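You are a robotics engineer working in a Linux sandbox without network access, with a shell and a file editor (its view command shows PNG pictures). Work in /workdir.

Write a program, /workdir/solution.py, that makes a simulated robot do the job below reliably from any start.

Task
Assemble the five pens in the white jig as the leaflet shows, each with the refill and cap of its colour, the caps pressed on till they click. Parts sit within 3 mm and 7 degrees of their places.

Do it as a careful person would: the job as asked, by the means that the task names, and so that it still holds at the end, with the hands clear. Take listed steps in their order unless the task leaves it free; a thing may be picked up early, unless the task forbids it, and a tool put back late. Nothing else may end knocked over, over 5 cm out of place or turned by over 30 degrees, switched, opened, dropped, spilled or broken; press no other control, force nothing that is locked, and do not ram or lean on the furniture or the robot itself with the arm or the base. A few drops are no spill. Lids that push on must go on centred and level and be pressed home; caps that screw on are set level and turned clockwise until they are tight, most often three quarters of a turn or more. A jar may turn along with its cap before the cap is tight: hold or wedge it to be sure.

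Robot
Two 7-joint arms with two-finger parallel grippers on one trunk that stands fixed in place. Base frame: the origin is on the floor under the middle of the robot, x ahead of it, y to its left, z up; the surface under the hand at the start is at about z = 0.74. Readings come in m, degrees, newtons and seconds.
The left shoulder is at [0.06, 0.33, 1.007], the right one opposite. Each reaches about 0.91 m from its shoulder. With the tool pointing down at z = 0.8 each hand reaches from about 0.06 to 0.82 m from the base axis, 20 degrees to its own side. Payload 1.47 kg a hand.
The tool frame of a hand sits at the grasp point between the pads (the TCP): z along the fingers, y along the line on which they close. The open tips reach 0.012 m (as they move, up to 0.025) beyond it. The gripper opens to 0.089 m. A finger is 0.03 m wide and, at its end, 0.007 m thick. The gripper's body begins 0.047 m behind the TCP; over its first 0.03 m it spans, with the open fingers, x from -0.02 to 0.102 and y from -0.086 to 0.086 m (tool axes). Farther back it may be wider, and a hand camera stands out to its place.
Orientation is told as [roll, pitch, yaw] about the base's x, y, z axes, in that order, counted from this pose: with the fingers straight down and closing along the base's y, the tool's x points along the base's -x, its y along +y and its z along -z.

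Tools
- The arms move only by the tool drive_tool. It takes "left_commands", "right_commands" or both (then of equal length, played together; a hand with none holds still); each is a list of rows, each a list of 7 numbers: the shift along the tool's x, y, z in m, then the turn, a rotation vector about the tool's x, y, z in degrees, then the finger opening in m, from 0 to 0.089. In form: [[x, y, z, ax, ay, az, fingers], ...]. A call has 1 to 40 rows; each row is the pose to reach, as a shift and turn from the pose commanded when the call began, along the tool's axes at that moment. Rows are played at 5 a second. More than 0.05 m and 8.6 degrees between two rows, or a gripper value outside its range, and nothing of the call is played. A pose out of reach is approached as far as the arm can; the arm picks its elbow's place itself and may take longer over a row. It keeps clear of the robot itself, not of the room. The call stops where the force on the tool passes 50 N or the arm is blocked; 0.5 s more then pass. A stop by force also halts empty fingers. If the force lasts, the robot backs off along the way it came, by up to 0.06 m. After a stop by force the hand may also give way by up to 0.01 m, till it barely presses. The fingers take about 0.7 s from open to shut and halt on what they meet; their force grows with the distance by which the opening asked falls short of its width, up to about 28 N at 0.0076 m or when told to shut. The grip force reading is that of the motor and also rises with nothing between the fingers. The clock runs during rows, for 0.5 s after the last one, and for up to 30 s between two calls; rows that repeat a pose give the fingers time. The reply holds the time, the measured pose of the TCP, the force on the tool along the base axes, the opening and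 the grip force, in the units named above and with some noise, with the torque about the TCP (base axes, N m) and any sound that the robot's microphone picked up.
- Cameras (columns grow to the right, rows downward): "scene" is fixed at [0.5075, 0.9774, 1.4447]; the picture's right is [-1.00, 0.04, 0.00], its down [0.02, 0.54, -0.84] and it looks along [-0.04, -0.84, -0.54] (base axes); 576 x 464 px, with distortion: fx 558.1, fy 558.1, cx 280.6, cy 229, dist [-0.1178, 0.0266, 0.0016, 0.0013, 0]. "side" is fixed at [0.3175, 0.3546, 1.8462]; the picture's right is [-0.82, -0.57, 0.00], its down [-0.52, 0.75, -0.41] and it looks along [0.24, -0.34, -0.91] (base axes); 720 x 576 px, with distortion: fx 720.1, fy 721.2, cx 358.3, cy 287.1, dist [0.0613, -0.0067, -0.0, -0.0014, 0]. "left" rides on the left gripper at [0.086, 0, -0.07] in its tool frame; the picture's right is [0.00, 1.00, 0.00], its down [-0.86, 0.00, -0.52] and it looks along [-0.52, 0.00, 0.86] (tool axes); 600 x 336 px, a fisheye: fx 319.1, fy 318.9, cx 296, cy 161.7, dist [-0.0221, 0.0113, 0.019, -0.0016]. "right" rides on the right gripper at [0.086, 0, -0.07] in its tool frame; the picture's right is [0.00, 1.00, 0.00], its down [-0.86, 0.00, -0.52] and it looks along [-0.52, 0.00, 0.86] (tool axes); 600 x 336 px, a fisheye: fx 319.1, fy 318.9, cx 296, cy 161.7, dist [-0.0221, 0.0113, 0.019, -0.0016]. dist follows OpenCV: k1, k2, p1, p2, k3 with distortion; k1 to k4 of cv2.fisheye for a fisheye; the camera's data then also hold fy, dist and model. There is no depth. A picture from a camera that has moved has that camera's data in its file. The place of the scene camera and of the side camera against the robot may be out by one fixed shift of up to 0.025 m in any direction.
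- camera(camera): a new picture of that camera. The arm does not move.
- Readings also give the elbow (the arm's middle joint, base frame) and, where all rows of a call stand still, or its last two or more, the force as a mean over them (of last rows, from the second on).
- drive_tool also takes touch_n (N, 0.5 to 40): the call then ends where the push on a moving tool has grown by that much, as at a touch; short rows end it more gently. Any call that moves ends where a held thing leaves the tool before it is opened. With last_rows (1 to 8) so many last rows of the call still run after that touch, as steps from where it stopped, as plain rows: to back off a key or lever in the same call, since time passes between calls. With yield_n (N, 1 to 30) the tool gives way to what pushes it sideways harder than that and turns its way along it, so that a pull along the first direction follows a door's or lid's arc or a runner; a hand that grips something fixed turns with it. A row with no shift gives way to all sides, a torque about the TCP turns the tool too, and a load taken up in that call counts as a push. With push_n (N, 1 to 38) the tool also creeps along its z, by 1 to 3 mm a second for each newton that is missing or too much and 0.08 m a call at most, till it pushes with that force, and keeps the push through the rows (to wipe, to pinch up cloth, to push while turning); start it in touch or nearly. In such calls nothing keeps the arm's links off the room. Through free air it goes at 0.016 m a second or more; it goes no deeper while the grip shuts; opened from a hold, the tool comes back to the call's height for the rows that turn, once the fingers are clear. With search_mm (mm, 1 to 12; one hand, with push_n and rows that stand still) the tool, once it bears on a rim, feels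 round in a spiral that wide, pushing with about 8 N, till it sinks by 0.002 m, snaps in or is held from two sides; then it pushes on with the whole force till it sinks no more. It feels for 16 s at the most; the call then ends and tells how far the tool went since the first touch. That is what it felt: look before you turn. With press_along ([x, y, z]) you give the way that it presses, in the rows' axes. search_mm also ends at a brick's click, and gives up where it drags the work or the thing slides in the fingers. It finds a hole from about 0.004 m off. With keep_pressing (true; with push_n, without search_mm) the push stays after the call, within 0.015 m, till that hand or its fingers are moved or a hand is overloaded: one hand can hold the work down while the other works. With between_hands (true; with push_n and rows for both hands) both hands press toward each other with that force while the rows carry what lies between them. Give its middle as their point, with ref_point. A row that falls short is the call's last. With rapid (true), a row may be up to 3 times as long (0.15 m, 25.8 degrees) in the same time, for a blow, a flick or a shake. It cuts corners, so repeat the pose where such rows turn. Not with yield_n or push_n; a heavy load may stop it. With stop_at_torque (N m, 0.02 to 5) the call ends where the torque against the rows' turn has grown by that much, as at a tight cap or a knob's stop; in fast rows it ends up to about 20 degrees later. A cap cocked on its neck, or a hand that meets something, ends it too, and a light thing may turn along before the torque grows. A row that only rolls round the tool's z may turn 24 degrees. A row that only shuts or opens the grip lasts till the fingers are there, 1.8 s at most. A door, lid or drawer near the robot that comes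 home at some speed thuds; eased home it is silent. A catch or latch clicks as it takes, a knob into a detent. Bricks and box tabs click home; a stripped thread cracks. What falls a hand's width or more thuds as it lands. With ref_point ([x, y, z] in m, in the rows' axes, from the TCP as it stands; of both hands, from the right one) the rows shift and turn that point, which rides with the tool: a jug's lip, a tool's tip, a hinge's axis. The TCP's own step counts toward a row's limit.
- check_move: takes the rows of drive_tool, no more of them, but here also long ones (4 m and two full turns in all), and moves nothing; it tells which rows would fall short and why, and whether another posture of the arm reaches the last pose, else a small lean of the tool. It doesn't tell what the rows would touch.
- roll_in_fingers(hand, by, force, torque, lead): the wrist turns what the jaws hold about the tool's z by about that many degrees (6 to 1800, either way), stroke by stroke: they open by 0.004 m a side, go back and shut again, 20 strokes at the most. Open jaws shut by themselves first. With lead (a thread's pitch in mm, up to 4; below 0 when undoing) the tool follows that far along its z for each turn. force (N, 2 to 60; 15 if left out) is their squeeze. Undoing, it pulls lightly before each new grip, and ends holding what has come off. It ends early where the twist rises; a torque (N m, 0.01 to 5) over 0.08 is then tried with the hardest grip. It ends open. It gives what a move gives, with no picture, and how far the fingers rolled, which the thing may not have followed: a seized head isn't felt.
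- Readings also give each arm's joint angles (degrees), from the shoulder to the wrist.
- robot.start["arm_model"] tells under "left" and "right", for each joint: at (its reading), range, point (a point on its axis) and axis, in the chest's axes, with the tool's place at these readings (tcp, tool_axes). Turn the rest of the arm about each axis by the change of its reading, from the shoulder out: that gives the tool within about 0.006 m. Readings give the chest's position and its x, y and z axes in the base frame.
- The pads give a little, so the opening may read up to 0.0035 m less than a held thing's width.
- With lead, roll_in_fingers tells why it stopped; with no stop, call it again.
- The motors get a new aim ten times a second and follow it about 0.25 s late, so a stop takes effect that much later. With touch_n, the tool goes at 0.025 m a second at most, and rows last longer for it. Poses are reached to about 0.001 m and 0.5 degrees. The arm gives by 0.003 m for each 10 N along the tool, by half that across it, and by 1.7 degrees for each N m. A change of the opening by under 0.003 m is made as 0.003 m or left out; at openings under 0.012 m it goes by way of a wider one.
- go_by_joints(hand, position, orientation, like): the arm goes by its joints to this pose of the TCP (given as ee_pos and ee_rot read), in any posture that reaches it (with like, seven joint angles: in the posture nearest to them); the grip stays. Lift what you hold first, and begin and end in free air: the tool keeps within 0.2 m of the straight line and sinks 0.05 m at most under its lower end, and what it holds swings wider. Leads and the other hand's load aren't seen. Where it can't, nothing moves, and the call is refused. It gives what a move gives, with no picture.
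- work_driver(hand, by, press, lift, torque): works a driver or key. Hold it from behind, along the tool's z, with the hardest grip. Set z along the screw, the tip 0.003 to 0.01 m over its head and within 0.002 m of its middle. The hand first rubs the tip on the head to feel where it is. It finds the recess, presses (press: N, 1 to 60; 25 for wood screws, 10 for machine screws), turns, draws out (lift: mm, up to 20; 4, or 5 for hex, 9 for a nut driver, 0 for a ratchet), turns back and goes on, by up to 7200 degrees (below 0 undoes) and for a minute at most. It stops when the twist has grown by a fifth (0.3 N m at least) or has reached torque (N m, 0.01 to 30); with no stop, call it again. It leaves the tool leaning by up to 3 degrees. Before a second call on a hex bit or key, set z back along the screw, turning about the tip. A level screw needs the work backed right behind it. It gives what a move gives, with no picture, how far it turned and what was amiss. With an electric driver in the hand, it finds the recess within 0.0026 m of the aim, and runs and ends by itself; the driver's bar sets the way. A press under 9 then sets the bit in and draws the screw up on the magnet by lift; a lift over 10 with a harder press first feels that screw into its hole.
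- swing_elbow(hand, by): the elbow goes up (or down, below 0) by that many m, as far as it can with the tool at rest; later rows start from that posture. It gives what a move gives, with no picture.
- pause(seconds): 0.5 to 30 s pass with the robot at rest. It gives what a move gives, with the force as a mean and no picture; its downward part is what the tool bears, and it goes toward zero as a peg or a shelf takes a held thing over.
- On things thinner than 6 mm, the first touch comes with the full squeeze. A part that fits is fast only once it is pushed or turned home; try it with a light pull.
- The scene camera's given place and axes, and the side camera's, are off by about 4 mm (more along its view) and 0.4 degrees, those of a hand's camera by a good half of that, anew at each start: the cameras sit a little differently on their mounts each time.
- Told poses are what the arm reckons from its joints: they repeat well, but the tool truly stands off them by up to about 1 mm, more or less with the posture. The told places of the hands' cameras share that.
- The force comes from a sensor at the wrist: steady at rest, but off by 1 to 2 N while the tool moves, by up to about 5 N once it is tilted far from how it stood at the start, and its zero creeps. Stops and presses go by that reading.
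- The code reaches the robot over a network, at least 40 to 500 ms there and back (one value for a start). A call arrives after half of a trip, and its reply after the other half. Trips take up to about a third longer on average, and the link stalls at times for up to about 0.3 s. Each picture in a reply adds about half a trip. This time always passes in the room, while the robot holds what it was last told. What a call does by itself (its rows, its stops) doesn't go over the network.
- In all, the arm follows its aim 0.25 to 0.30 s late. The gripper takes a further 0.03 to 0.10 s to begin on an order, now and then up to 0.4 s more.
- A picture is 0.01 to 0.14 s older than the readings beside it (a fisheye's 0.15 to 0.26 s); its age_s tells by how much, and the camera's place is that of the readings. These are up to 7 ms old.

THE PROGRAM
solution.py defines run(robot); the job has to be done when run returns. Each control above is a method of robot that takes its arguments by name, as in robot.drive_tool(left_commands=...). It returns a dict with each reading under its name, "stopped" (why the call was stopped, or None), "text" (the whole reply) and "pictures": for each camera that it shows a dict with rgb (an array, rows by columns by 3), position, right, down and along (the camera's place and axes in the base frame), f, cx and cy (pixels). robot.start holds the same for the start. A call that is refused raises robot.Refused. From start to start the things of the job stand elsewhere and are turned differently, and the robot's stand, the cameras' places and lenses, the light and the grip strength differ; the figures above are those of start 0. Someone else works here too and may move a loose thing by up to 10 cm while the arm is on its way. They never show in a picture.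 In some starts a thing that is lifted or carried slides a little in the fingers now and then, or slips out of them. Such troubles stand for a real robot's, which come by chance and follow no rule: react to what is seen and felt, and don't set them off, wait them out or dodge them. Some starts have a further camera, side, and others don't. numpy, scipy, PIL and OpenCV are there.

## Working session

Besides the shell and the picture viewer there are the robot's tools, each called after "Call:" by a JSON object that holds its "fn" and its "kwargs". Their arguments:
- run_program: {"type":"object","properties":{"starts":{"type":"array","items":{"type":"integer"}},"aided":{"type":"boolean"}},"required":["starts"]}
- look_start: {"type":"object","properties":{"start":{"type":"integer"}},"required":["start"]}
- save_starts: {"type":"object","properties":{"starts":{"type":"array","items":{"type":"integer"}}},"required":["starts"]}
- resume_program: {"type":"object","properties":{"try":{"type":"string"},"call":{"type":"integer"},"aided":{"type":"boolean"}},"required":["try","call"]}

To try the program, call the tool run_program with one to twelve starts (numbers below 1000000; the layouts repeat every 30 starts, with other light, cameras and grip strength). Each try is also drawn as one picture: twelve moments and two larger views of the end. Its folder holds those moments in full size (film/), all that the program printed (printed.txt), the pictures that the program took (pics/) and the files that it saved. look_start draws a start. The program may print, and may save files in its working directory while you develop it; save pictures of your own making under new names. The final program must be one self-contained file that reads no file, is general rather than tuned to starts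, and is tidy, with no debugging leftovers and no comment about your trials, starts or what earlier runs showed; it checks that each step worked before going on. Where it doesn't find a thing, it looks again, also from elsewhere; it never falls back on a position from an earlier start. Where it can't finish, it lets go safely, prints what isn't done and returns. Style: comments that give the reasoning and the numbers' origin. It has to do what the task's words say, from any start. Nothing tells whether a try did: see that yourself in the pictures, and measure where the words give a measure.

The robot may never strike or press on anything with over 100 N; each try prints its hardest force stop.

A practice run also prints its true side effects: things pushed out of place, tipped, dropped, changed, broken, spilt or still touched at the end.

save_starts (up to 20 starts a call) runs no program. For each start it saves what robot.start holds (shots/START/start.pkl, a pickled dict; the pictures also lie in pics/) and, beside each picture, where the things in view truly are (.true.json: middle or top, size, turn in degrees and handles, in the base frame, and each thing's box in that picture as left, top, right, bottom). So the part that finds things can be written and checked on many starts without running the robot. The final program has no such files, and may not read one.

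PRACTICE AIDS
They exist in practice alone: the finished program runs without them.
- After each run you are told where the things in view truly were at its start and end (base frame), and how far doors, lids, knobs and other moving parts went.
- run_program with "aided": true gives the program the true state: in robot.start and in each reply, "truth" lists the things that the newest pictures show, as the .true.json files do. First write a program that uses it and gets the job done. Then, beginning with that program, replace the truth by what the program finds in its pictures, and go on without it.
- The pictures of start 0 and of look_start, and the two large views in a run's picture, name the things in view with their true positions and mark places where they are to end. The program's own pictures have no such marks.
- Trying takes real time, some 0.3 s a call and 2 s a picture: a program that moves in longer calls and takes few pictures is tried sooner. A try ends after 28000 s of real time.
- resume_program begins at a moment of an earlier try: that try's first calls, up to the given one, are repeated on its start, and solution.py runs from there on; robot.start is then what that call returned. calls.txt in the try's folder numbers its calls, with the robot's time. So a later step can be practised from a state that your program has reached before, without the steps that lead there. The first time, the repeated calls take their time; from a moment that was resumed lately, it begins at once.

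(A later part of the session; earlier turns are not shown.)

```bash
cd /workdir && cat src/g_plan.py src/f_cell.py
```

```text
# ---------------------------------------------------------------- how to take hold
GAP = 10 * MM                       # the fingers open this much wider than a part
HOVER = 25 * MM                     # a part is carried this far above what it has to pass
OPEN_TABLE, BRINK = -0.16, -0.25    # from the jig's holes: halfway to the table's edge, and 90 mm short of it
SLANT = 45                          # the most that the tool may lean before its camera or wrist comes too low


class Hold(namedtuple("Hold", "foot axis station")):
    """How a part lies in the fingers: its foot and axis in the tool frame, and where on it the pads are."""

    @property
    def lean(self):
        """How far the tool has to lean outward for the part to be upright."""
        return np.degrees(np.arctan2(-self.axis[0], -self.axis[2]))

    def carrying(self, foot, yaw):
        """The tool's pose that holds the part upright with its foot at this place."""
        pose = Pose(foot, -self.lean, yaw)
        return pose.at(foot - pose.axes @ self.foot)

    def taking(self, part, yaw):
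        """The tool's pose that gets this hold on the part where it is."""
        ahead, _, up = UP if part.upright else part.axis @ turn(yaw)
        pose = Pose(part.foot, wrap(np.degrees(np.arctan2(ahead, up)) - self.lean), yaw)
        return pose.at(part.at(self.station) - pose.axes @ (self.foot + self.station * self.axis))


def end_hold(kind, lean, tips, aside=0.0):
    """From its top end: the part so far aside of the middle of the pads, which reach down to tips."""
    axis = tool_axes(0, -lean, 0).T @ UP
    station = (max(tips, 0) + min(kind.length, tips + 2 * PAD)) / 2
    # The corner of the pad on the camera's side is the hand's lowest point.
    depth = (station - tips + np.array([PAD - aside, 0, FINGERTIP]) @ axis) / axis[2]
    return Hold(np.array([aside, 0, depth]) - station * axis, axis, station)


def cross_hold(kind, lean, station):
    """From its side: the lowest corners of the pads just reach the table that the part lies on."""
    axis = tool_axes(0, -lean, 0).T @ UP
    below = np.sign(lean) * np.cross(LEFT, axis)
    corner = np.array([PAD * np.sign(below[0].round(3)), 0, FINGERTIP])
    return Hold(corner - (kind.width / 2 + 0.5 * MM) * below - station * axis, axis, station)


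def grips(part):
    """The ways to hold a part as (price, hold, gap). Prices weigh against strain and crowding."""
    kind = part.kind
    holds = [(0.4 * lean, end_hold(kind, lean, kind.tips)) for lean in range(0, STEEP, 4)]
    if part.state != LOOSE:
        return [(price, hold, GAP) for price, hold in holds]
    # On bare ground, or in a crowd, the fingertips cannot go so far down. Beside
    # a wall, or in a leaning tool, only a corner of the pads gets at the part.
    shallow, corner = max(kind.length - 12 * MM, MM), PAD - 5 * MM
    holds += [(5, end_hold(kind, 0, shallow)), (8, end_hold(kind, 0, shallow, -corner))]
    holds += [(8 + 0.4 * lean, end_hold(kind, lean, shallow, corner)) for lean in range(0, STEEP, 4)]
    if not part.upright:
        holds.append((10, cross_hold(kind, SLANT, kind.station)))
        # With any other hold the part cannot be stood upright, and has to be laid down anew first.
        low, high = kind.sections[0][:2]
        stations = np.linspace(low, high, 7)[1:-1]
        for side, tilt, station in itertools.product((1, -1), range(-SLANT, SLANT + 1, 15), stations):
            price = 30 + 0.1 * abs(tilt) + 0.15 * abs(station - kind.length / 2) / MM
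            if side * (90 + tilt) != SLANT:
                holds.append((price, cross_hold(kind, side * (90 + tilt), station)))
    return sorted([(price + extra, hold, gap) for price, hold in holds for extra, gap in ((0, GAP), (6, GAP / 2))],
                  key=lambda grip: grip[0])


def easiest(hand, poses, lift, opening, solids):
    """The pose with the least strain for the arm and the most room for the hand, as (cost, pose)."""
    best = np.inf, None
    for strain, pose in sorted(((hand.strain(pose, lift), pose) for pose in poses), key=lambda pair: pair[0]):
        if strain >= best[0]:
            break
        # Fingertips may just touch what a part lies on. Otherwise 4 mm of room are safe, and 8 welcome.
        gaps = room(pose.at(pose.position + 3 * MM * UP), opening, solids) / MM
        if gaps.min() > 1.5 and lowest(pose) > TABLE - 2 * MM and abs(pose.pitch) < SLANT + 5:
            cost = strain + np.sum(8 * np.maximum(4 - gaps, 0) + 0.5 * np.maximum(8 - gaps, 0))
            best = min(best, (cost, pose), key=lambda pair: pair[0])
    return best


Plan = namedtuple("Plan", "cost hand hold gap take put")     # take, put: yaws; put is None for laying down
Stroke = namedtuple("Stroke", "hand first last sink")        # sink: how far it goes on below the first touch
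ASIDE = np.array([0, 6, -6, 11, -11, 14, -14]) * MM          # beside a wall only a finger's edge gets at a part
ALL_ROUND = np.arange(-420, 100, 5)
TURNS = np.array([-720, -360, 0])


class Planner(Cell):
    """Chooses hands, holds and yaws."""

    def skyline(self):
        """The height at which a part's foot is carried."""
        return HOVER + max([JIG_TOP] + [thing.top[2] for thing in self.things() if isinstance(thing, Part)])

    def yaws(self, part):
        """The choices of yaw as (price, yaws for taking, yaws for setting)."""
        if part.kind is CAP and part.state == STORED:
            # The clip points along the rack, and has to point away from the dot. Both yaws
            # are thus off by the same angle; past 25 degrees the clip would meet a pad.
            return [(0.1 * abs(off), part.rack.yaw + off + TURNS, self.jig.yaw + off + TURNS)
                    for off in sorted(range(-25, 26, 5), key=abs)]
        if part.state == SET:       # a cap that is turned with its pen, by a quarter turn at the most
            stroke = np.clip(wrap(self.jig.yaw - part.clip), -90, 90)
            return [(200 * max(abs(np.sin(np.radians(yaw - part.clip))) - 0.4, 0), [yaw], [yaw + stroke])
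                    for yaw in ALL_ROUND]
        return [(0, ALL_ROUND if part.upright else heading(part.axis) + np.arange(-540, 181, 180), ALL_ROUND)]

    def plan(self, part):
        """The best way to take the part from where it is, and to set it if that hold allows."""
        kind, seat, high = part.kind, self.seat(part), self.skyline()
        at_part, at_seat = self.obstacles(part.middle, part), self.obstacles(seat, part)
        freed = level(seat, min(kind.freed, kind.entry))
        random = np.random.default_rng(part.misses)
        best = Plan(np.inf, *[None] * 5)
        for (price, hold, gap), hand, (extra, takes, puts) in itertools.product(
                grips(part), self.hands, self.yaws(part)):
            # Each rack has its hand. After a miss, chance brings other holds into play.
            own = self.racks[hand] is part.rack if part.state == STORED else not hand.parked
            cost = price + extra + (0 if own else 20 if part.state == STORED else 3) + 5 * part.misses * random.random()
            if cost >= best.cost:
                continue
            trouble, take = easiest(hand, [hold.taking(part, yaw) for yaw in takes], high - part.foot[2],
                                    kind.width + gap, at_part)
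            cost, put = cost + trouble, None
            if cost < best.cost and -1 < hold.lean < SLANT + 1:
                trouble, put = easiest(hand, [hold.carrying(freed, yaw) for yaw in puts], high - freed[2],
                                       kind.width + GAP, at_seat)
                cost += trouble
            if cost < best.cost:
                best = Plan(cost, hand, hold, gap, take.yaw, put and put.yaw)
        return best

    def outward(self, part, solids, ways):
        """Level shifts along these headings that bring a fallen part nearer to free table, the best first."""
        line, open_table = part.at(np.linspace(0, part.kind.length, 12)), self.jig.at(OPEN_TABLE, 0, TABLE)

        def gaps(shift):
            return np.min([solid.distance(line + shift) for solid in solids], axis=0)

        def worth(shift):
            """50 mm from all else a part is free."""
            return (np.minimum(gaps(shift), 50 * MM).mean() - 0.03 * np.linalg.norm(shift)
                    - 0.1 * np.linalg.norm(part.middle + shift - open_table))

        # The part may graze what it touches already, but must not be driven into anything.
        shifts, tight, present = [], min(gaps(0 * UP).min(), part.kind.width / 2) - MM, worth(0 * UP)
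        for way in ways:
            steps = np.outer(np.cumsum(np.arange(4, 20)) * MM, turn(way)[:, 0])
            shifts += itertools.takewhile(lambda shift: gaps(shift).min() > tight, steps)
        shifts = [shift for shift in shifts if self.jig.behind(part.middle + shift) > BRINK]
        return sorted((shift for shift in shifts if worth(shift) > present + MM), key=worth, reverse=True)

    def stroke(self, tips, crossing, shift, sink, solids):
        """A free way for the shut fingertips from this point by this shift, with their width along crossing."""
        ways = [(hand, Pose(tips + FINGERTIP * UP, 0, yaw))
                for hand in self.hands for yaw in heading(crossing) + np.arange(-540, 181, 180)]
        for hand, first in sorted(ways, key=lambda way: way[0].strain(way[1], HOVER) + 3 * way[0].parked):
            path = between(first, [first.at(first.position + shift)], 10 * MM)
            if all(easiest(hand, [pose], HOVER, 0, solids)[1] for pose in [first, *path[::-1]]):
                return Stroke(hand, first, path[-1], sink)
        return None

    def pushing(self, part):
        """How to push a fallen part along with the back of a finger."""
        solids = self.obstacles(part.middle, part)
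        walls = {round(heading(part.axis)), *(solid.yaw for solid in solids if isinstance(solid, Block))}
        # It keeps its course only if pushed within 25 degrees of lengthwise or crosswise.
        ways = [wall + quarter for wall in walls for quarter in range(0, 360, 90)
                if not 0.42 < abs(part.axis @ turn(wall + quarter)[:, 0]) < 0.9]
        for shift, aside in itertools.product(self.outward(part, solids, ways), ASIDE):
            ahead, left, _ = turn(heading(shift)).T
            along = part.axis @ ahead
            aim = part.foot if part.upright or along > 0.5 else part.top if along < -0.5 else part.middle
            tips = aim + aside * left - part.bulge * UP
            while room(Pose(tips + (FINGERTIP + 3 * MM) * UP, 0, heading(left)), 0, part.solids().values()).min() < MM:
                tips = tips - MM * ahead
            stroke = self.stroke(tips - 2 * MM * ahead, left, shift + 3 * MM * ahead, -MM, solids)
            if stroke:
                return stroke
        return None

    def rolling(self, part):
        """How to roll a fallen part along under the fingertips, which press on it with about 3 N."""
        if any(rack.solids()[rack.name].distance(level(part.middle, TABLE)[None]) < 0 for rack in self.racks.values()):
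            return None             # a rack is so light that it would be dragged along
        solids, kind, side = self.obstacles(part.middle, part), part.kind, across(part.axis)[0]
        # Only the thickest section gives a hold. Its middle comes first, and other places after misses.
        shares = np.roll([0.5, 0.3, 0.7, 0.1, 0.9], -(part.misses // 3))
        stations = [kind.length] if part.upright else np.interp(shares, (0, 1), kind.sections[0][:2])
        starts = [(aside, part.at(station) + part.bulge * UP + aside * side) for aside in ASIDE for station in stations]
        starts = [(aside, tips) for aside, tips in starts if self.stroke(tips, side, 0 * UP, 0, solids)]
        ways = heading(side) + np.arange(0, 360, 10)
        choices = itertools.product(self.outward(part, solids, ways), starts)
        for shift, (aside, tips) in sorted(choices, key=lambda choice: abs(choice[1][0]) > PAD / 2):    # edges slip
            roll = shift @ side     # what rolls goes half as far as the fingertips, and falls back under them
            if abs(aside + roll) < max(PAD - 3 * MM, abs(aside) + 0.1 * MM):
                stroke = self.stroke(tips, side, shift + roll * side, 2.5 * MM, solids)
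                if stroke:
                    return stroke
        return None

    def over(self, hand, point):
        """The easiest pose with the middle between the fingertips at this point."""
        for lean in range(0, STEEP, 4):
            poses = [Pose(point, -lean, yaw) for yaw in ALL_ROUND]
            poses = [pose.at(point - FINGERTIP * pose.axes[:, 2]) for pose in poses]
            cost, pose = easiest(hand, poses, HOVER, 0, self.obstacles(point))
            if cost < 10:
                return pose
        raise Trouble(f"the {hand.name} hand cannot get over {point.round(3)}")


# ---------------------------------------------------------------- finding things
CLOSE = 55 * MM                     # with the TCP this far above a part, the camera still takes in all of it


class Cell:
    """The work place and what is known of it."""

    def __init__(self, robot):
        self.link = Link(robot)
        self.left, self.right = self.hands = Hand(self.link, "left"), Hand(self.link, "right")
        self.racks = {self.right: Rack((RING, CAP), TABLE + 14 * MM),
                      self.left: Rack((BARREL, REFILL), TABLE + 36 * MM)}
        self.parts = [part for rack in self.racks.values() for part in rack.parts]
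        self.jig = self.leaflet = None

    def things(self, without=None):
        """All whose place is known, but for one rack and what stands in it."""
        racks = [rack for rack in self.racks.values() if rack.found and rack is not without]
        return [self.jig, *racks, *(part for rack in racks for part in rack.stored),
                *(part for part in self.parts if part.state in (LOOSE, SET))]

    def obstacles(self, point, part=None):
        """The solids near a point, but for the part to be gripped and what stands in line with the point."""
        def counts(solid):
            if isinstance(solid, Cylinder) and solid.axis[2] > UPRIGHT:
                if np.linalg.norm((solid.foot + (solid.low + solid.high) / 2 * solid.axis - point)[:2]) < 8 * MM:
                    return False
            return solid.distance(level(point, TABLE)[None])[0] < 0.2

        # The leaflet leans back by 30 degrees. Its ends are not known, but no part lies under it. Where that
        # caution has left no way to a fallen part, more room is assumed, and the hand finds out by touch.
        leeway = np.interp(part.misses, (2, 6), (0.02, 0.08)) if part and part.state == LOOSE else 0.02
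        edge = self.jig.at(max(self.leaflet, self.jig.behind(point) + leeway), 0, TABLE)
        leaflet = Cylinder(edge, turn(self.jig.yaw) @ [-0.866, 0, 0.5], -1, 0, 1)
        return [leaflet, *filter(counts, solids_of(thing for thing in self.things() if thing is not part).values())]

    def in_pen(self, kind, pen):
        return next((part for part in self.parts if (part.state, part.kind, part.pen) == (SET, kind, pen)), None)

    def seat(self, part):
        return level(self.jig.hole(part.pen), part.kind.seated)

    def use(self, hand):
        """Only one hand is over the work at a time."""
        for other in self.hands:
            if other is not hand:
                other.park()
        return hand

    def nearest(self, point):
        """The hand at work, unless the other one is clearly nearer."""
        return self.use(min(self.hands, key=lambda hand: np.linalg.norm(point - hand.shoulder) + 0.02 * hand.parked))

    # ---- at the start

    def search(self, hand, find, places, what):
        """Look down on the table from one place after the other until find(view) gives something."""
        for place in places:
            pose = self.use(hand).facing(np.array(place), -10)
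            hand.travel(pose._replace(yaw=min(pose.yaw, 0)), OVERHEAD, opening=WIDE)
            found = find(hand.look())
            if found:
                return found
        raise Trouble(f"{what} is nowhere to be seen")

    def calibrate(self, hand, twist):
        """Find the jig, then the camera's true place on the hand from views of it all round.

        Returns the colours of the dots.
        """
        places = [(x, hand.side * y, 1.02) for x in (0.53, 0.62, 0.43) for y in (0.04, -0.08, 0.16)]
        jig = self.search(hand, Jig.find, places, "the jig")
        inward = unit(level(hand.shoulder - jig.middle, 0))
        low = hand.facing(level(jig.middle, 0.92) + 0.02 * inward, twist).position
        # Turns on the spot show the tool's axis; height and lean tell shift from tilt.
        poses = [hand.facing(low, twist - swing) for swing in (0, 45, 90)]
        poses += [hand.facing(low + 0.09 * UP + 0.03 * inward, twist - 20),
                  hand.facing(low - 0.03 * UP, twist, -25), hand.facing(low - 0.03 * UP, twist)]
        views = []
        for pose in poses:
            hand.go(pose)
            views.append(hand.look())
        # The told mount is a few mm out, so the jig is first fitted to each view by itself.
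        seen = [jig.moved(*fit(lambda values: (jig.moved(*values).outlines(view), ()), [4 * MM, 4 * MM, 1])[0])
                for view in views]
        mount, jig = self.adjust(views, seen)

        def trace(values):
            moved = jig.moved(*values[6:])
            return [line for view in views for line in moved.outlines(view.mounted(mount + values[:6]))], ()

        values, support = fit(trace, [2 * MM] * 3 + [0.3] * 3 + [2 * MM] * 2 + [0.5], search=False)
        if support < 0.7:
            raise Trouble(f"the {hand.name} camera's views of the jig do not agree")
        hand.mount, jig = mount + values[:6], jig.moved(*values[6:])
        self.jig = self.jig or jig
        hand.offset = hand.offset + self.jig.middle - jig.middle
        self.leaflet = jig.find_leaflet(views[3].mounted(hand.mount))
        view = views[0].mounted(hand.mount)
        white = np.array([jig.dot(pen) + PITCH / 2 * LEFT for pen in range(1, PENS)])
        hand.gain = view.gain = 150 / np.median(view.lookup(view.raw, view.project(white)), axis=0)
        return view.colours(view.project(jig.spots()[PENS:]))

    @staticmethod
    def adjust(views, seen):
        """The mount and the one jig that explain where the jig appeared in each view."""
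        def misfit(values):
            points = seen[0].moved(*values[6:]).spots()
            return np.concatenate([(view.mounted(values[:6]).project(points) - view.project(jig.spots())).ravel()
                                   for view, jig in zip(views, seen)] + [values / spread])

        spread = np.array([3 * MM] * 3 + [0.3] * 3 + [5 * MM] * 2 + [1])
        values = least_squares(misfit, np.zeros(9), x_scale=spread, loss="soft_l1").x
        return values[:6], seen[0].moved(*values[6:])

    def find_rack(self, hand, twist=-10):
        """Search for this hand's rack, at its last known place first. Returns a close view of it."""
        rack = self.racks[hand]
        things = self.things(without=rack)
        places = [(x, hand.side * y, 1.04) for y in (0.22, 0.34, 0.10) for x in (0.43, 0.55, 0.33)]
        if rack.found:
            places.insert(0, level(rack.middle - 0.1 * AHEAD, 1.04))
        self.search(hand, lambda view: rack.find(view, things), places, rack.name)
        for _ in range(3):
            # Seen from aside of the rows, the parts do not hide each other.
            middle, yaw = rack.middle, min(rack.yaw - 35, hand.bearing(rack.middle)) + twist
            hand.go(hand.within_reach(Pose(level(middle, 0.96) - 0.02 * turn(yaw)[:, 0], 0, yaw)))
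            view = hand.look()
            found = rack.follow([view], things, ANY_SLOT) or rack.find(view, things)
            if found and np.linalg.norm(rack.middle - middle) < PITCH / 2:
                return view
        raise Trouble(f"{rack.name} is lost again")

    def read_colours(self, rack, view, dots):
        """Give each barrel, refill and cap the pen whose dot has its colour."""
        for kind in rack.kinds:
            if kind is RING:
                continue
            parts = [part for part in rack.parts if part.kind is kind]
            paints = [view.colours(part.face(view, self.things())) for part in parts]
            unlike = np.array([np.linalg.norm(chroma(np.median(paint, axis=0)) - chroma(dots), axis=1)
                               if len(paint) > 3 else np.ones(PENS) for paint in paints])
            pens = linear_sum_assignment(unlike)[1]
            # Four clear colours also settle the fifth.
            if np.sum(unlike[range(PENS), pens] < np.sort(unlike)[:, 1]) < PENS - 1:
                raise Trouble(f"the colours of the {kind.name}s are unclear")
            for part, pen in zip(parts, pens):
                colour = chroma(dots[pen])
                part.pen, part.tint = pen, unit(colour) if np.linalg.norm(colour) > 0.15 else DARK

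    def survey(self, hand):
        """Calibrate a hand and get to know its rack; from other sides if that fails."""
        for twist in (-8, -25, -45):
            try:
                dots = self.calibrate(hand, twist)
                return self.read_colours(self.racks[hand], self.find_rack(hand, twist), dots)
            except Trouble as trouble:
                print(f"Looking again: {trouble}.")
        raise Trouble(f"the {hand.name} hand cannot make out the kit")

    # ---- during the work

    def look_down(self, hand, place, height, twist):
        """A view of a place, with the open hand over it at this height or as low as there is room."""
        solids = self.obstacles(place)
        poses = (hand.facing(level(place, height + lift), twist) for lift in np.arange(0, 0.3, 5 * MM))
        hand.travel(next(pose for pose in poses if room(pose, WIDE, solids).min() > 12 * MM), opening=WIDE)
        return hand.look()

    def orbit(self, place, height):
        """Views from four sides, by turning the hand on the spot."""
        hand, twists = self.nearest(place), [-20, -110, -200, -290]
        return [self.look_down(hand, place, height, twist)
                for twist in (twists[::-1] if hand.yaw - hand.bearing(place) < -150 else twists)]

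    def close_views(self, part):
        return self.orbit(part.middle, max(part.foot[2], part.top[2]) + CLOSE)

    def sightings(self, part):
        """Copies of a part wherever it is seen: first where it last was, then all round the jig."""
        others = [self.jig.at(x, y) for x in (-0.16, 0.02) for y in (0, 0.2, -0.2)]
        for place in [part.foot, *sorted(others, key=lambda other: np.linalg.norm(other - part.foot))]:
            views = self.orbit(place, OVERHEAD)
            for hand, rack in self.racks.items():
                near = np.linalg.norm((rack.middle - place)[:2]) < ROLL
                if near and not rack.follow(views, self.things(without=rack), ANY_SLOT):
                    self.find_rack(hand)
            likely = [part.placed(foot) for foot in (part.rack.home(part), self.seat(part))]
            for guess in find_strays(part, views, self.things(), place, likely, SEEN / 2)[:2]:
                yield from find_strays(part, self.close_views(guess), self.things(), guess.middle, likely, SEEN)[:1]

    def seek(self, part):
        """Find a part whose place is in doubt. Returns whether that worked."""
        best = None
        for found in self.sightings(part):
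            # What has been tried twice in vain may be an illusion, and counts only if nothing else shows.
            if sum(np.linalg.norm(found.middle - place) < 10 * MM for place in part.vain) < 2:
                best = found
                break
            best = best or found
        else:
            part.vain = []
        if best:
            at_home = best.upright and np.linalg.norm(best.top - part.placed(part.rack.home(part)).top) < 5 * MM
            part.foot, part.axis, part.state = best.foot, best.axis, STORED if at_home else LOOSE
        return best is not None

    def jig_shift(self, view, things):
        """How far the jig appears from its place in a view; the arm's reckoning varies with its posture."""
        filled = [pen for pen in range(PENS) if self.in_pen(BARREL, pen)]
        values, support = fit(lambda values: (self.jig.moved(*values, 0).outlines(view, filled), things), [MM, MM])
        return np.append(values, 0) * (support > SEEN)

    def sight_pen(self, view, pen, held=()):
        """Measure the hole of an open pen and what stands in it. Returns the hole's middle and whether all was seen."""
        things = [*self.things(), *held]
        hole = self.jig.hole(pen) + self.jig_shift(view, things)
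        barrel, refill, ring = (self.in_pen(kind, pen) for kind in (BARREL, REFILL, RING))
        supports = []
        if barrel:                  # it rocks in its hole
            top, barrel.foot = barrel.top, level(hole, BARREL.seated)
            if ring:                # it hides most of the barrel, and rides on it with 1 mm of play
                supports.append(ring.locate([view], shifting(1.5 * MM), things))
                barrel.axis = unit(ring.foot - barrel.foot)
                barrel.locate([view], barrel.swaying(0.5 * MM, 0.7 * MM), things)
            else:
                barrel.axis = unit(top - barrel.foot)
                supports.append(barrel.locate([view], barrel.swaying(0.7 * MM, 1.5 * MM), things))
        if refill:                  # it leans on the neck
            refill.foot, refill.axis = barrel.at(REFILL.seated - BARREL.seated), barrel.axis
            supports.append(refill.locate([view], refill.swaying(0.7 * MM, 3 * MM), things))
        return hole, min(supports, default=1) > SEEN

    def sight_lean(self, views, cap):
        """Measure the lean of a capped pen against the jig's dots. Returns whether the cap was seen."""
        for view in views:
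            view.eye = view.eye - self.jig_shift(view, self.things())
        cap.foot, cap.axis = self.seat(cap), UP
        modes = [[np.radians(1) * (end[2] - PIVOT) * way for end in (cap.foot, cap.top)] for way in (AHEAD, LEFT)]
        return cap.locate(views, modes, self.things()) > SEEN

    def look_from(self, hand, part, side):
        """A close view of a standing part, with the camera at this heading from it."""
        def amiss(twist):
            pose = hand.facing(part.top + CLOSE * UP, twist)
            return abs(wrap(heading(pose.position + pose.axes @ CAMERA - part.top) - side))

        twist = min(range(-180 - WINDING, WINDING - 180, 2), key=amiss)
        return self.look_down(hand, part.middle, part.top[2] + CLOSE, twist)

    def sight_cap(self, cap):
        """Measure a cap on its pen: the clip from its own side, the lean from there and from across."""
        hand, side = self.nearest(cap.top), cap.clip
        for _ in range(16):
            view = self.look_from(hand, cap, side)
            clip = cap.find_clip(view) if self.sight_lean([view], cap) else None
            if clip is not None and abs(wrap(clip - side)) < 12:
                if self.sight_lean([view, self.look_from(hand, cap, side + 60)], cap):
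                    cap.clip = cap.find_clip(view) or clip
                    return
            side = side + 35 if clip is None else clip
        raise Trouble(f"the clip of {cap} is not seen")
```

```bash
cd /workdir && cat src/z_dev.py lg.py; python3 lg.py 30:88 1450 1660 220 | head -120
```

```text
# ======== development hooks (not part of the final program)
import pickle, time, traceback, functools
np.set_printoptions(suppress=True,linewidth=250)
_N=[0]; _CELL=[None]; _TRUTH=[None]
def _f(v):
    if isinstance(v,Hold): return f"Hold(foot {np.round(v.foot*1000,1)} lean {v.lean:.1f} side {np.degrees(v.axis[1]):.1f} st {v.station*1000:.0f})"
    if isinstance(v,Hand): return v.name
    if isinstance(v,Pose): return f'Pose({v.position.round(4)} p{v.pitch:.0f} y{v.yaw:.0f})'
    if isinstance(v,Part): return f"{v}[{v.state} mid {v.middle.round(4)} ax {v.axis.round(2)}]"
    if isinstance(v,tuple): return '('+', '.join(_f(a) for a in v)+')'
    if isinstance(v,np.ndarray): return str(v.round(4)).replace('\n','')
    if isinstance(v,View): return 'view'
    if isinstance(v,float): return '%.4g'%v
    return str(v)
_LOG=open('log.txt','w')
_print=print
def _log(*a): _print('%6.1f'%_CELL[0].link.reading['time_s'],*a,file=_LOG,flush=True)
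_init=Cell.__init__
def _i(self,robot): _init(self,robot); _CELL[0]=self
Cell.__init__=_i
def _picture(self,camera):
    r=self.robot.camera(camera=camera); _TRUTH[0]=r.get('truth'); self.last=r['pictures'][camera]; return self.last
Link.picture=_picture
_lk=Hand.look
def _look(self):
    view=_lk(self); _N[0]+=1; c=_CELL[0]; view.n=_N[0]
    pickle.dump(dict(picture=self.link.last,position=self.position,axes=self.axes,opening=self.opening,mount=self.mount,gain=self.gain,offset=self.offset,truth=_TRUTH[0],hand=self.name,
        leaflet=c.leaflet,jig=c.jig and (*c.jig.middle[:2],c.jig.yaw),racks=[(r.found,r.pose) for r in c.racks.values()],
        parts=[(p.state,p.pen,p.foot,p.axis,p.tint,p.misses) for p in c.parts],hold=getattr(c,'hold',None) and tuple(c.hold)),open('v%03d.pkl'%_N[0],'wb'))
    _log('   look',_N[0],self.name,_f(self.position),self.read('ee_rot'))
    return view
Hand.look=_look
_call=Link.call
def _c(self,control,**a):
    try: s=_call(self,control,**a)
    except Trouble: _log('   REFUSED',control,a); raise
    r=self.reading; n=a.get('hand') or ('left' if 'left_commands' in a else 'right'); g={k:v for k,v in a.items() if 'commands' not in k and control=='drive_tool'}
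    _log('   drive' if s or g or r.get('heard') or abs(r[n+'_contact_force'][2])>3 else '     .',control[:2],len(a.get(n+'_commands',())),g,r[n+'_ee_pos'],r[n+'_ee_rot'],'F',r[n+'_contact_force'],'op',r[n+'_opening'],'J',np.round(r[n+'_joint angles']).astype(int),(s or '')[:70],r.get('heard') or '')
    return s
Link.call=_c
def _true(p,r=0.015):
    e=''
    for th in _TRUTH[0] or []:
        if p.kind.name in th['name'] and 'centre' in th and np.linalg.norm(np.array(th['centre'])-p.middle)<r:
            e=f"true-est {np.round((np.array(th['centre'])-p.middle)*1000,1)} tilt {th['tilt']} yaw {th.get('yaw')}"
    return e
_loc=Part.locate
def _l(self,views,modes,things,**k):
    f,t=self.foot,self.top; s=_loc(self,views,modes,things,**k)
    if 'least' not in k: _log('   locate',self,'%.2f'%s,'dfoot',np.round((self.foot-f)*1000,1),'dtop',np.round((self.top-t)*1000,1),'tilt %.1f'%np.degrees(np.arccos(self.axis[2])),_true(self))
    return s
Part.locate=_l
def _wrap(cls,name,after=None):
    f=getattr(cls,name)
    def g(self,*a,**k):
        t=time.process_time(); r=f(self,*a,**k); _log(name,*[str(x) for x in a if isinstance(x,Part)],'->',_f(r),after(self,*a) if after else '','(%.1fs)'%(time.process_time()-t)); return r
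    setattr(cls,name,g)
_wrap(Planner,'plan')
_wrap(Planner,'rolling'); _wrap(Planner,'pushing')
_wrap(Cell,'sight_cap',lambda s,p:'CLIP %.1f off %s'%(wrap(p.clip-s.jig.yaw),np.round(p.axis[:2]*(p.middle[2]-PIVOT)*1000,1))+_true(p))
for n in ('grasp','sight_held'): _wrap(Assembly,n,lambda s,*a:_f(s.hold))
for n in ('set_held','put_down','press','push','install','twist','true_up','shove'): _wrap(Assembly,n)
_wrap(Cell,'seek',lambda s,p:_f(p)+_true(p,0.03))
_wrap(Cell,'calibrate',lambda s,h,*a:(_f(h.mount),_f(h.offset),_f(s.jig.middle),_f(s.jig.yaw),_f(h.gain),_f(s.leaflet)))
_wrap(Cell,'read_colours',lambda s,r,*a:[int(p.pen) for p in r.parts])
_wrap(Rack,'find',lambda s,*a:_f(s.pose)); _wrap(Rack,'follow',lambda s,*a:_f(s.pose))
_ti=Trouble.__init__
def _t(self,*a): _ti(self,*a); _log('TROUBLE',*a); _log(_CELL[0].link.reading['text'][:1500] if 'reach' in a[0] else '')
Trouble.__init__=_t
def print(*a,**k): _log("PRINT",*a); (a[0].startswith(("Trying","Letting")) or _print(*a,"[v%d]"%_N[0]))
_fs=find_strays
def find_strays(part,views,things,around,likely,least):
    t=time.process_time(); r=_fs(part,views,things,around,likely,least); _log('strays',views[0].n,[_f(p) for p in r],'(%.1fs)'%(time.process_time()-t)); return r
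# forced drops: DROPS = {kind name: how many}
_DROP={}
def _arm(cell,counts):
    rng=np.random.default_rng(int(abs(cell.link.reading['left_ee_pos'][0])*1e4)+counts.get('seed',0))
    for kind in KINDS:
        for k in rng.permutation(5)[:counts.get(kind.name,0)]: _DROP[kind.name,int(k)]=rng.uniform(0.05,1)
_dr=Hand.drive
def _d(self,rows,**g):
    p=self.held; key=p and (p.kind.name,p.slot)
    if key in _DROP and not g and np.linalg.norm(rows[-1][:2])>0.06:
        k=int(_DROP.pop(key)*(len(rows)-3)); R=[[*map(float,r),0.0 if i<k else 0.032] for i,r in enumerate(rows)]
        self.link.call('drive_tool',**{self.name+'_commands':R}); _log('FORCED DROP',p,k,len(rows)); rows=[[0]*6]
    return _dr(self,rows,**g)
Hand.drive=_d
DROPS={}
_wk=Assembly.work
def _w(self): _arm(self,DROPS); return _wk(self)
Assembly.work=_w

_run=run
def run(robot):
    try: _run(robot)
    except Exception:
        t=traceback.format_exc(); _log(t); _print('CRASH',t[-500:])
# lg.py run:start t0 t1 [width]  : compact log excerpt
import sys,re,glob
run,st=sys.argv[1].split(':'); t0,t1=map(float,sys.argv[2:4]); W=int(sys.argv[4]) if len(sys.argv)>4 else 170
for l in open(glob.glob('/workdir/runs/%03d_start%s/log.txt'%(int(run),st))[0]):
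    m=re.match(r' *([\d.]+) ',l)
    if m and t0<=float(m[1])<=t1 and len(l.split())>1:
        l=re.sub(r'J \[.*?\]','',l) if len(sys.argv)<6 else l
        print(re.sub(r' +',' ',l.strip()).replace(' of pen','').replace(' the ',' ').replace('{} ','')[:W])
1450.7 drive dr 10 {'touch_n': 4} [0.5267, -0.0648, 0.7683] [0.3, 45.4, 179.3] F [-1.0, 0.9, 1.9] op 0.0241
1451.7 . dr 1 [0.5268, -0.0647, 0.7684] [0.3, 45.5, 179.4] F [-1.3, 1.3, 2.0] op 0.0144
1451.7 grasp cap 1 -> None Hold(foot [ 6.6 0. 37.3] lean 44.5 side 0.0 st 24) (0.1s)
1455.3 . dr 15 [0.5276, -0.0655, 0.9791] [0.1, 45.3, 179.2] F [-1.1, 0.5, -1.0] op 0.014
1462.7 . dr 34 [0.6702, 0.0294, 0.9801] [0.1, 0.2, -50.0] F [-0.7, 0.5, -0.5] op 0.014
1465.4 . dr 11 [0.675, 0.0272, 0.9179] [0.0, -44.5, -49.8] F [-1.0, 0.4, -0.8] op 0.014
1465.4 look 191 left [0.6744 0.0276 0.9179] [0.0, -44.5, -49.8]
1465.4 locate cap 1 1.00 dfoot [0.1 0.4 1.1] dtop [0.1 0.3 1.1] tilt 0.1 true-est [ 1.6 -0.7 -0.3] tilt 0 yaw -99.0
1465.4 sight_held -> None Hold(foot [ 6. 0.3 36.3] lean 44.6 side -0.0 st 24) (0.0s)
1465.4 locate ring 1 1.00 dfoot [-0.8 0.8 0. ] dtop [-0.8 0.8 0. ] tilt 0.0 true-est [ 0.4 -0.7 0. ] tilt 2 yaw -93.0
1465.4 locate barrel 1 0.89 dfoot [-0. -0.1 0. ] dtop [ 0.1 -0.1 0. ] tilt 2.4 true-est [ 0.8 -0.6 0. ] tilt 2 yaw 146.0
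1465.4 locate refill 1 1.00 dfoot [-0.1 -0.1 0. ] dtop [-0.5 1.3 -0.1] tilt 3.2 true-est [ 1.5 -1.1 0.1] tilt 2 yaw -56.0
1466.9 . dr 3 [0.6718, 0.0307, 0.9021] [0.0, -44.5, -49.8] F [-1.0, 0.5, -0.7] op 0.014
1471.4 drive dr 20 {'touch_n': 4} [0.6744, 0.0283, 0.8555] [0.1, -44.8, -50.4] F [-1.0, 0.5, 0.4] op 0.014 stopped in row 20 (left hand): force on tool changed by as muc
1472.6 . dr 3 [0.6751, 0.0257, 0.8558] [0.1, -44.8, -50.4] F [-1.0, 0.3, -0.4] op 0.014
1473.6 . dr 1 [0.6749, 0.0254, 0.8556] [0.1, -44.8, -49.9] F [-0.9, 0.3, -0.7] op 0.0244
1475.5 . dr 7 [0.6752, 0.0253, 0.9246] [-0.3, -44.5, -50.0] F [-0.7, 0.2, -0.3] op 0.0244
1477.3 . dr 6 [0.6746, 0.0248, 0.9802] [0.6, -44.5, -50.2] F [-0.8, 0.3, -0.8] op 0.0244
1480.5 . dr 13 [0.6864, 0.0131, 0.9247] [-0.1, -8.1, -45.0] F [-0.7, 0.6, -0.6] op 0.0244
1480.5 look 192 left [0.6858 0.0135 0.9247] [-0.1, -8.1, -45.0]
1480.5 locate cap 1 0.93 dfoot [ 0.7 -0.3 0. ] dtop [ 1.4 -0.6 -0. ] tilt 0.7 true-est [ 0.7 -0.4 1.5] tilt 0 yaw -99.0
1480.5 set_held -> None (0.5s)
1482.0 . dr 3 [0.6867, 0.0131, 0.9348] [-0.1, -8.1, -45.0] F [-0.7, 0.6, -0.4] op 0.0244
1483.3 . dr 4 [0.687, 0.0125, 0.9213] [-0.1, -8.1, -45.0] F [-0.9, 0.4, -0.6] op 0.0
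1485.5 drive dr 10 {'touch_n': 3} [0.6885, 0.0121, 0.9112] [-0.1, -8.1, -45.0] F [-1.0, 0.7, -0.1] op 0.0 stopped in row 8 (left hand): force on tool changed by as much
1486.5 . dr 2 [0.6878, 0.0118, 0.9109] [0.3, -7.8, -45.0] F [-0.7, 0.5, 2.4] op 0.0
1487.5 drive dr 2 [0.6879, 0.0121, 0.9108] [-0.3, -8.1, -45.0] F [-0.9, 0.5, 4.2] op 0.0
1488.5 drive dr 2 [0.6877, 0.0127, 0.9107] [0.2, -8.1, -45.0] F [-1.1, 0.5, 6.8] op 0.0
1489.4 drive dr 2 [0.6891, 0.0119, 0.9105] [0.2, -8.3, -45.1] F [-1.3, 0.6, 8.5] op 0.0
1490.4 drive dr 2 [0.6876, 0.0126, 0.9106] [-0.3, -8.1, -45.0] F [-1.3, 0.8, 10.6] op 0.0
1491.4 drive dr 2 [0.6882, 0.0112, 0.9106] [0.0, -8.2, -45.0] F [-1.3, 0.5, 11.4] op 0.0
1492.3 drive dr 2 [0.6875, 0.0127, 0.9102] [0.0, -7.9, -45.1] F [-1.6, 0.8, 13.2] op 0.0
1493.3 drive dr 2 [0.6887, 0.0122, 0.9096] [0.1, -8.1, -45.1] F [-0.9, 0.7, 14.3] op 0.0 snap
1494.3 drive dr 2 [0.6862, 0.0129, 0.9098] [0.1, -7.6, -44.6] F [-1.1, 0.6, 8.3] op 0.0
1495.2 drive dr 2 [0.687, 0.0124, 0.9098] [0.0, -7.6, -45.0] F [-1.0, 0.4, 4.4] op 0.0
1496.2 . dr 2 [0.6873, 0.0123, 0.9099] [0.0, -7.7, -45.0] F [-0.8, 0.4, 1.5] op 0.0
1496.2 press -> None (0.0s)
1497.8 . dr 5 [0.6875, 0.013, 0.9235] [0.0, -7.6, -45.0] F [-0.7, 0.8, -0.5] op 0.0
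1497.8 push cap 1 -> None (0.1s)
1497.8 install cap 1 -> True (25.5s)
1497.8 plan cap 2 -> (11.74, right, Hold(foot [ 5.1 0. 48.4] lean 8.0 side 0.0 st 37), 0.01, -12.22, -25.37) (0.3s)
1500.1 . dr 7 [0.6875, 0.0135, 0.9996] [0.0, -7.6, -45.1] F [-0.8, 0.6, -0.4] op 0.0
1502.7 . go 0 [0.3595, 0.4004, 1.0597] [0.1, 0.1, -12.0] F [-0.5, 0.3, -0.5] op 0.0
1504.9 . go 0 [0.5004, -0.152, 1.0603] [0.2, 0.1, -2.8] F [-0.4, 0.3, -1.9] op 0.0888
1508.7 . dr 12 [0.7277, -0.2993, 0.8578] [-0.3, -8.4, -12.2] F [-0.1, 0.8, -2.6] op 0.0237
1508.7 look 193 right [ 0.7277 -0.2993 0.8578] [-0.3, -8.4, -12.2]
1508.7 follow -> True [ 0.6843 -0.2839 12.8658] (0.2s)
1508.7 locate cap 2 0.94 dfoot [0.2 0.2 0. ] dtop [ 0.1 -0.2 -0. ] tilt 0.3
1510.2 . dr 3 [0.728, -0.2998, 0.8567] [0.2, -7.8, -12.3] F [0.1, 0.6, -2.3] op 0.0237
1513.3 drive dr 13 {'touch_n': 4} [0.7278, -0.3, 0.802] [0.2, -7.8, -12.3] F [0.1, 0.6, -2.5] op 0.0237
1513.3 look 194 right [ 0.7278 -0.3 0.802 ] [0.2, -7.8, -12.3]
1513.3 locate cap 2 0.95 dfoot [ 0. -0.8 -0. ] dtop [-0.1 -0.9 -0. ] tilt 0.5
1514.5 . dr 1 [0.7278, -0.3, 0.802] [-0.3, -7.9, -12.2] F [-0.1, 0.5, -2.4] op 0.0144
1514.5 grasp cap 2 -> None Hold(foot [ 4.9 -0. 47.8] lean 7.8 side -0.0 st 37) (0.4s)
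1517.4 . dr 12 [0.7273, -0.3006, 0.958] [0.2, -7.9, -12.3] F [-0.1, 0.8, -2.4] op 0.0144
1522.0 . dr 20 [0.6855, -0.028, 0.9349] [0.1, -7.7, -25.3] F [0.0, 0.8, -2.5] op 0.0144
1522.0 look 195 right [ 0.6855 -0.028 0.9349] [0.1, -7.7, -25.3]
1522.0 locate cap 2 0.97 dfoot [-0.2 -0.4 0.3] dtop [-0.1 -0.4 0.3] tilt 0.1
1522.0 sight_held -> None Hold(foot [ 4.9 -0.5 47.5] lean 7.8 side 0.1 st 37) (0.0s)
1522.0 locate ring 2 0.84 dfoot [-0.1 0.1 0. ] dtop [-0.1 0.1 0. ] tilt 0.0 true-est [-0.2 -0.5 0. ] tilt 0 yaw -85.0
1522.0 locate barrel 2 0.59 dfoot [0.1 0.1 0. ] dtop [-0. 0. -0.] tilt 0.5 true-est [ 0.6 -0.6 0. ] tilt 0 yaw -80.0
1522.0 locate refill 2 0.93 dfoot [0. 0.1 0. ] dtop [-0.5 -0.6 -0. ] tilt 1.0 true-est [ 1. -0.2 0. ] tilt 1 yaw -91.0
1523.5 . dr 3 [0.6856, -0.0294, 0.9198] [0.0, -8.1, -25.3] F [0.0, 0.8, -2.7] op 0.0144
1528.0 drive dr 20 {'touch_n': 4} [0.6861, -0.0286, 0.8733] [0.0, -7.8, -25.3] F [-0.2, 0.5, -1.5] op 0.0144 stopped in row 20 (right hand): force on tool changed by as mu
1529.0 . dr 2 [0.6867, -0.0281, 0.8734] [0.1, -7.8, -25.3] F [-0.4, 0.3, 0.4] op 0.0144
1530.0 . dr 2 [0.6872, -0.028, 0.8733] [0.1, -7.9, -25.4] F [-1.2, -0.4, 2.8] op 0.0144
1530.9 drive dr 2 [0.6866, -0.028, 0.8732] [0.4, -8.1, -25.4] F [0.0, 0.6, 4.6] op 0.0144
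1531.9 drive dr 2 [0.6871, -0.0275, 0.873] [-0.1, -7.8, -25.3] F [-0.1, 0.6, 6.4] op 0.0144
1532.9 drive dr 2 [0.6874, -0.0279, 0.8729] [0.0, -7.8, -25.3] F [-0.2, 0.8, 8.4] op 0.0144
1533.8 drive dr 2 [0.6863, -0.0279, 0.8729] [0.1, -8.1, -25.8] F [0.1, 0.5, 10.5] op 0.0144
1534.8 drive dr 2 [0.6861, -0.0278, 0.8727] [0.0, -8.0, -25.3] F [0.0, 0.5, 11.2] op 0.0144
1535.8 drive dr 2 [0.6865, -0.0287, 0.869] [-0.1, -7.9, -25.3] F [-0.4, 0.4, 10.2] op 0.014 snap
1536.8 drive dr 2 [0.6857, -0.0293, 0.869] [0.0, -7.5, -25.3] F [1.7, 0.9, 4.0] op 0.014
1537.7 . dr 2 [0.6852, -0.0284, 0.869] [-0.1, -7.8, -25.4] F [1.3, 0.1, 0.4] op 0.014
1537.7 press -> None (0.0s)
1538.9 . dr 3 [0.6856, -0.0282, 0.869] [-0.3, -7.7, -25.3] F [0.2, 0.6, 1.1] op 0.014
1539.9 . dr 1 [0.6853, -0.0285, 0.8669] [-0.3, -7.7, -25.3] F [0.0, 0.5, -2.6] op 0.0241
1541.6 . dr 6 [0.6856, -0.0277, 0.9245] [-0.3, -7.7, -25.3] F [0.0, 0.6, -2.6] op 0.0241
1541.6 look 196 right [ 0.6856 -0.0277 0.9245] [-0.3, -7.7, -25.3]
1541.6 locate cap 2 0.78 dfoot [ 0.4 -0.4 0. ] dtop [ 0.7 -0.8 -0. ] tilt 0.5
1541.6 set_held -> None (0.5s)
1541.6 install cap 2 -> True (1.2s)
1541.6 plan cap 4 -> (9.317, right, Hold(foot [ 5.1 0. 48.4] lean 8.0 side 0.0 st 37), 0.01, -12.13, -25.37) (0.2s)
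1543.2 . dr 3 [0.686, -0.0285, 0.9352] [0.2, -7.5, -25.4] F [0.0, 0.5, -2.6] op 0.0241
1546.0 . dr 11 [0.7666, -0.2908, 0.8564] [0.1, -7.8, -12.0] F [0.3, 0.7, -2.3] op 0.0241
1546.0 look 197 right [ 0.7666 -0.2908 0.8564] [0.1, -7.8, -12.0]
1546.0 follow -> True [ 0.6843 -0.2838 12.7549] (0.1s)
1546.0 locate cap 4 0.73 dfoot [0.1 0.1 0. ] dtop [ 0. -0.1 -0. ] tilt 0.2
1547.5 . dr 3 [0.7664, -0.2908, 0.8561] [0.1, -7.8, -12.0] F [0.2, 0.5, -2.3] op 0.0241
1550.7 drive dr 13 {'touch_n': 4} [0.7664, -0.2912, 0.8034] [-0.4, -8.3, -12.4] F [0.0, 0.3, -2.5] op 0.0241
1550.7 look 198 right [ 0.7664 -0.2912 0.8034] [-0.4, -8.3, -12.4]
1550.7 locate cap 4 0.85 dfoot [ 0.2 -0.3 -0. ] dtop [ 0.4 -0.6 -0. ] tilt 0.4
1552.0 . dr 1 [0.7665, -0.2912, 0.8034] [-0.4, -8.3, -12.4] F [0.1, 0.4, -2.4] op 0.0144
1552.0 grasp cap 4 -> None Hold(foot [ 5.2 0. 49.2] lean 8.5 side -0.0 st 37) (0.3s)
1555.0 . dr 12 [0.7665, -0.2924, 0.9589] [0.1, -8.2, -12.5] F [0.1, 0.4, -2.4] op 0.0144
1559.0 . dr 17 [0.6848, -0.1085, 0.9363] [0.1, -8.8, -25.0] F [0.1, 0.6, -2.6] op 0.0144
1559.0 look 199 right [ 0.6848 -0.1085 0.9363] [0.1, -8.8, -25.0]
1559.0 locate cap 4 1.00 dfoot [ 0. -0. -0.1] dtop [-0. -0.1 -0.1] tilt 0.4
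1559.0 sight_held -> None Hold(foot [ 5.2 0. 49.2] lean 8.4 side -0.1 st 37) (0.0s)
1559.0 locate ring 4 1.00 dfoot [0.2 0.1 0. ] dtop [0.2 0.1 0. ] tilt 0.0 true-est [ 0.1 -0.8 0. ] tilt 0 yaw -107.0
1559.0 locate barrel 4 0.53 dfoot [0. 0.1 0. ] dtop [ 0.1 -0.1 -0. ] tilt 0.2 true-est [ 0.1 -0.8 0. ] tilt 0 yaw -87.0
1559.0 locate refill 4 0.84 dfoot [-0.1 -0.1 -0. ] dtop [-0.9 0. -0. ] tilt 0.5 true-est [-0.5 -0.7 0. ] tilt 0 yaw -62.0
1560.5 . dr 3 [0.6852, -0.1081, 0.9214] [-0.1, -8.3, -25.5] F [-0.2, 0.7, -2.5] op 0.0144
1564.6 drive dr 20 {'touch_n': 4} [0.687, -0.108, 0.8816] [0.1, -8.6, -25.5] F [0.0, 0.7, -1.8] op 0.0144 stopped in row 18 (right hand): force on tool changed by as mu
1566.8 . dr 8 [0.6865, -0.1083, 0.9207] [0.1, -8.5, -25.5] F [0.4, 0.7, -2.8] op 0.014
1567.9 . dr 3 [0.686, -0.109, 0.937] [0.1, -8.5, -25.5] F [0.3, 0.6, -2.8] op 0.014
1567.9 look 200 right [ 0.686 -0.109 0.937] [0.1, -8.5, -25.5]
1567.9 locate cap 4 1.00 dfoot [ 0.5 -0.2 0.5] dtop [-0.3 0.1 0.5] tilt 0.9
1567.9 sight_held -> None Hold(foot [ 4.6 0.1 48.8] lean 7.6 side -0.2 st 37) (0.0s)
1567.9 locate ring 4 1.00 dfoot [ 0.2 -0.1 0. ] dtop [ 0.2 -0.1 0. ] tilt 0.0 true-est [-0.1 -0.7 0. ] tilt 0 yaw -107.0
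1567.9 locate barrel 4 0.48 dfoot [ 0. 0.1 -0. ] dtop [ 0.1 -0.1 -0. ] tilt 0.1 true-est [-0.1 -0.6 0. ] tilt 0 yaw -87.0
1567.9 locate refill 4 0.91 dfoot [0. 0.1 0. ] dtop [ 0.4 0.7 -0. ] tilt 0.4 true-est [-0.4 -1. 0. ] tilt 1 yaw -62.0
1569.4 . dr 3 [0.6863, -0.1076, 0.9212] [-0.2, -7.6, -25.0] F [0.2, 0.7, -2.5] op 0.014
1573.8 drive dr 20 {'touch_n': 4} [0.6875, -0.109, 0.8729] [0.2, -7.4, -25.5] F [0.1, 0.3, -1.6] op 0.014 stopped in row 19 (right hand): force on tool changed by as mu
1574.8 . dr 2 [0.6864, -0.1086, 0.8731] [0.3, -7.6, -25.5] F [0.5, 0.4, 0.4] op 0.014
1575.8 . dr 2 [0.6869, -0.1084, 0.8729] [0.0, -8.0, -25.5] F [0.3, 0.4, 2.4] op 0.014
1576.8 drive dr 2 [0.6863, -0.1088, 0.8728] [0.1, -8.0, -25.0] F [0.4, 0.4, 4.6] op 0.014
1577.7 drive dr 2 [0.6872, -0.1084, 0.8727] [0.1, -7.6, -25.5] F [0.6, -0.1, 6.6] op 0.014
1578.7 drive dr 2 [0.6869, -0.1084, 0.8725] [0.2, -7.7, -25.5] F [0.2, 0.1, 8.6] op 0.014
1579.7 drive dr 2 [0.6871, -0.1082, 0.8724] [0.0, -7.6, -25.5] F [0.3, -0.1, 10.9] op 0.014Exception ignored on flushing sys.stdout:
BrokenPipeError: [Errno 32] Broken pipe
```

```bash
cd /workdir && grep -n "did not reach" runs/030_start88/log.txt | head -3; grep -n "sight_cap\|^ *[0-9.]* plan cap 1" runs/030_start88/log.txt | cut -c1-200 | head -30
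```

```text
1166:1601.8 TROUBLE the right hand did not reach [0.686 0.012 0.927]: None
1188:1601.8 PRINT Trying again: the right hand did not reach [0.686 0.012 0.927]: None.
1200:1611.8 TROUBLE the right hand did not reach [0.686 0.011 0.927]: None
1161:1597.7 sight_cap the cap of pen 1 -> None CLIP -9.3 off [0.2 0.3]true-est [ 1.5 -1.1  0.5] tilt 0 yaw -99.0 (0.5s)
1195:1608.1 sight_cap the cap of pen 1 -> None CLIP -8.4 off [0.5 0.3]true-est [ 1.2 -1.1  0.5] tilt 0 yaw -99.0 (0.5s)
1229:1617.9 sight_cap the cap of pen 1 -> None CLIP -7.8 off [0.4 0.4]true-est [ 1.3 -1.2  0.5] tilt 0 yaw -99.0 (0.5s)
1263:1627.0 sight_cap the cap of pen 1 -> None CLIP -9.0 off [0.5 0.4]true-est [ 1.2 -1.2  0.5] tilt 0 yaw -99.0 (0.5s)
1297:1636.3 sight_cap the cap of pen 1 -> None CLIP -7.6 off [0.4 0.3]true-est [ 1.3 -1.2  0.5] tilt 0 yaw -99.0 (0.5s)
1331:1645.9 sight_cap the cap of pen 1 -> None CLIP -8.0 off [0.3 0.3]true-est [ 1.4 -1.2  0.5] tilt 0 yaw -99.0 (0.5s)
1365:1655.2 sight_cap the cap of pen 1 -> None CLIP -8.8 off [0.4 0.4]true-est [ 1.3 -1.3  0.5] tilt 0 yaw -99.0 (0.5s)
1399:1664.0 sight_cap the cap of pen 1 -> None CLIP -8.6 off [0.4 0.4]true-est [ 1.3 -1.2  0.5] tilt 0 yaw -99.0 (0.5s)
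1433:1672.9 sight_cap the cap of pen 1 -> None CLIP -8.9 off [0.4 0.4]true-est [ 1.3 -1.2  0.5] tilt 0 yaw -99.0 (0.5s)
1467:1681.9 sight_cap the cap of pen 1 -> None CLIP -8.1 off [0.3 0.3]true-est [ 1.3 -1.2  0.5] tilt 0 yaw -99.0 (0.5s)
1501:1691.1 sight_cap the cap of pen 1 -> None CLIP -8.5 off [0.4 0.3]true-est [ 1.3 -1.2  0.5] tilt 0 yaw -99.0 (0.5s)
1536:1702.8 sight_cap the cap of pen 1 -> None CLIP -8.8 off [0.3 0.4]true-est [ 1.4 -1.3  0.5] tilt 0 yaw -99.0 (0.5s)
1570:1711.9 sight_cap the cap of pen 1 -> None CLIP -8.7 off [0.4 0.3]true-est [ 1.3 -1.2  0.5] tilt 0 yaw -99.0 (0.5s)
1604:1722.0 sight_cap the cap of pen 1 -> None CLIP -8.0 off [0.4 0.3]true-est [ 1.3 -1.1  0.5] tilt 0 yaw -99.0 (0.5s)
1638:1730.9 sight_cap the cap of pen 1 -> None CLIP -8.3 off [0.4 0.3]true-est [ 1.3 -1.1  0.5] tilt 0 yaw -99.0 (0.5s)
1714:1763.7 sight_cap the cap of pen 2 -> None CLIP -8.6 off [0.5 0.3] (0.5s)
1736:1790.2 sight_cap the cap of pen 2 -> None CLIP 1.4 off [0.5 0.2] (0.4s)
1747:1798.6 sight_cap the cap of pen 3 -> None CLIP 41.5 off [0.7 3.2] (0.6s)
1769:1824.5 sight_cap the cap of pen 3 -> None CLIP -0.6 off [0.  0.6] (0.4s)
1777:1830.9 sight_cap the cap of pen 4 -> None CLIP -11.1 off [-0.3  0.7] (0.4s)
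1799:1856.3 sight_cap the cap of pen 4 -> None CLIP -0.0 off [0.2 0. ] (0.4s)
1807:1862.4 sight_cap the cap of pen 5 -> None CLIP -2.8 off [-1.6  1.9] (0.4s)
1829:1887.8 sight_cap the cap of pen 5 -> None CLIP -0.6 off [0.8 0.2] (0.4s)
```

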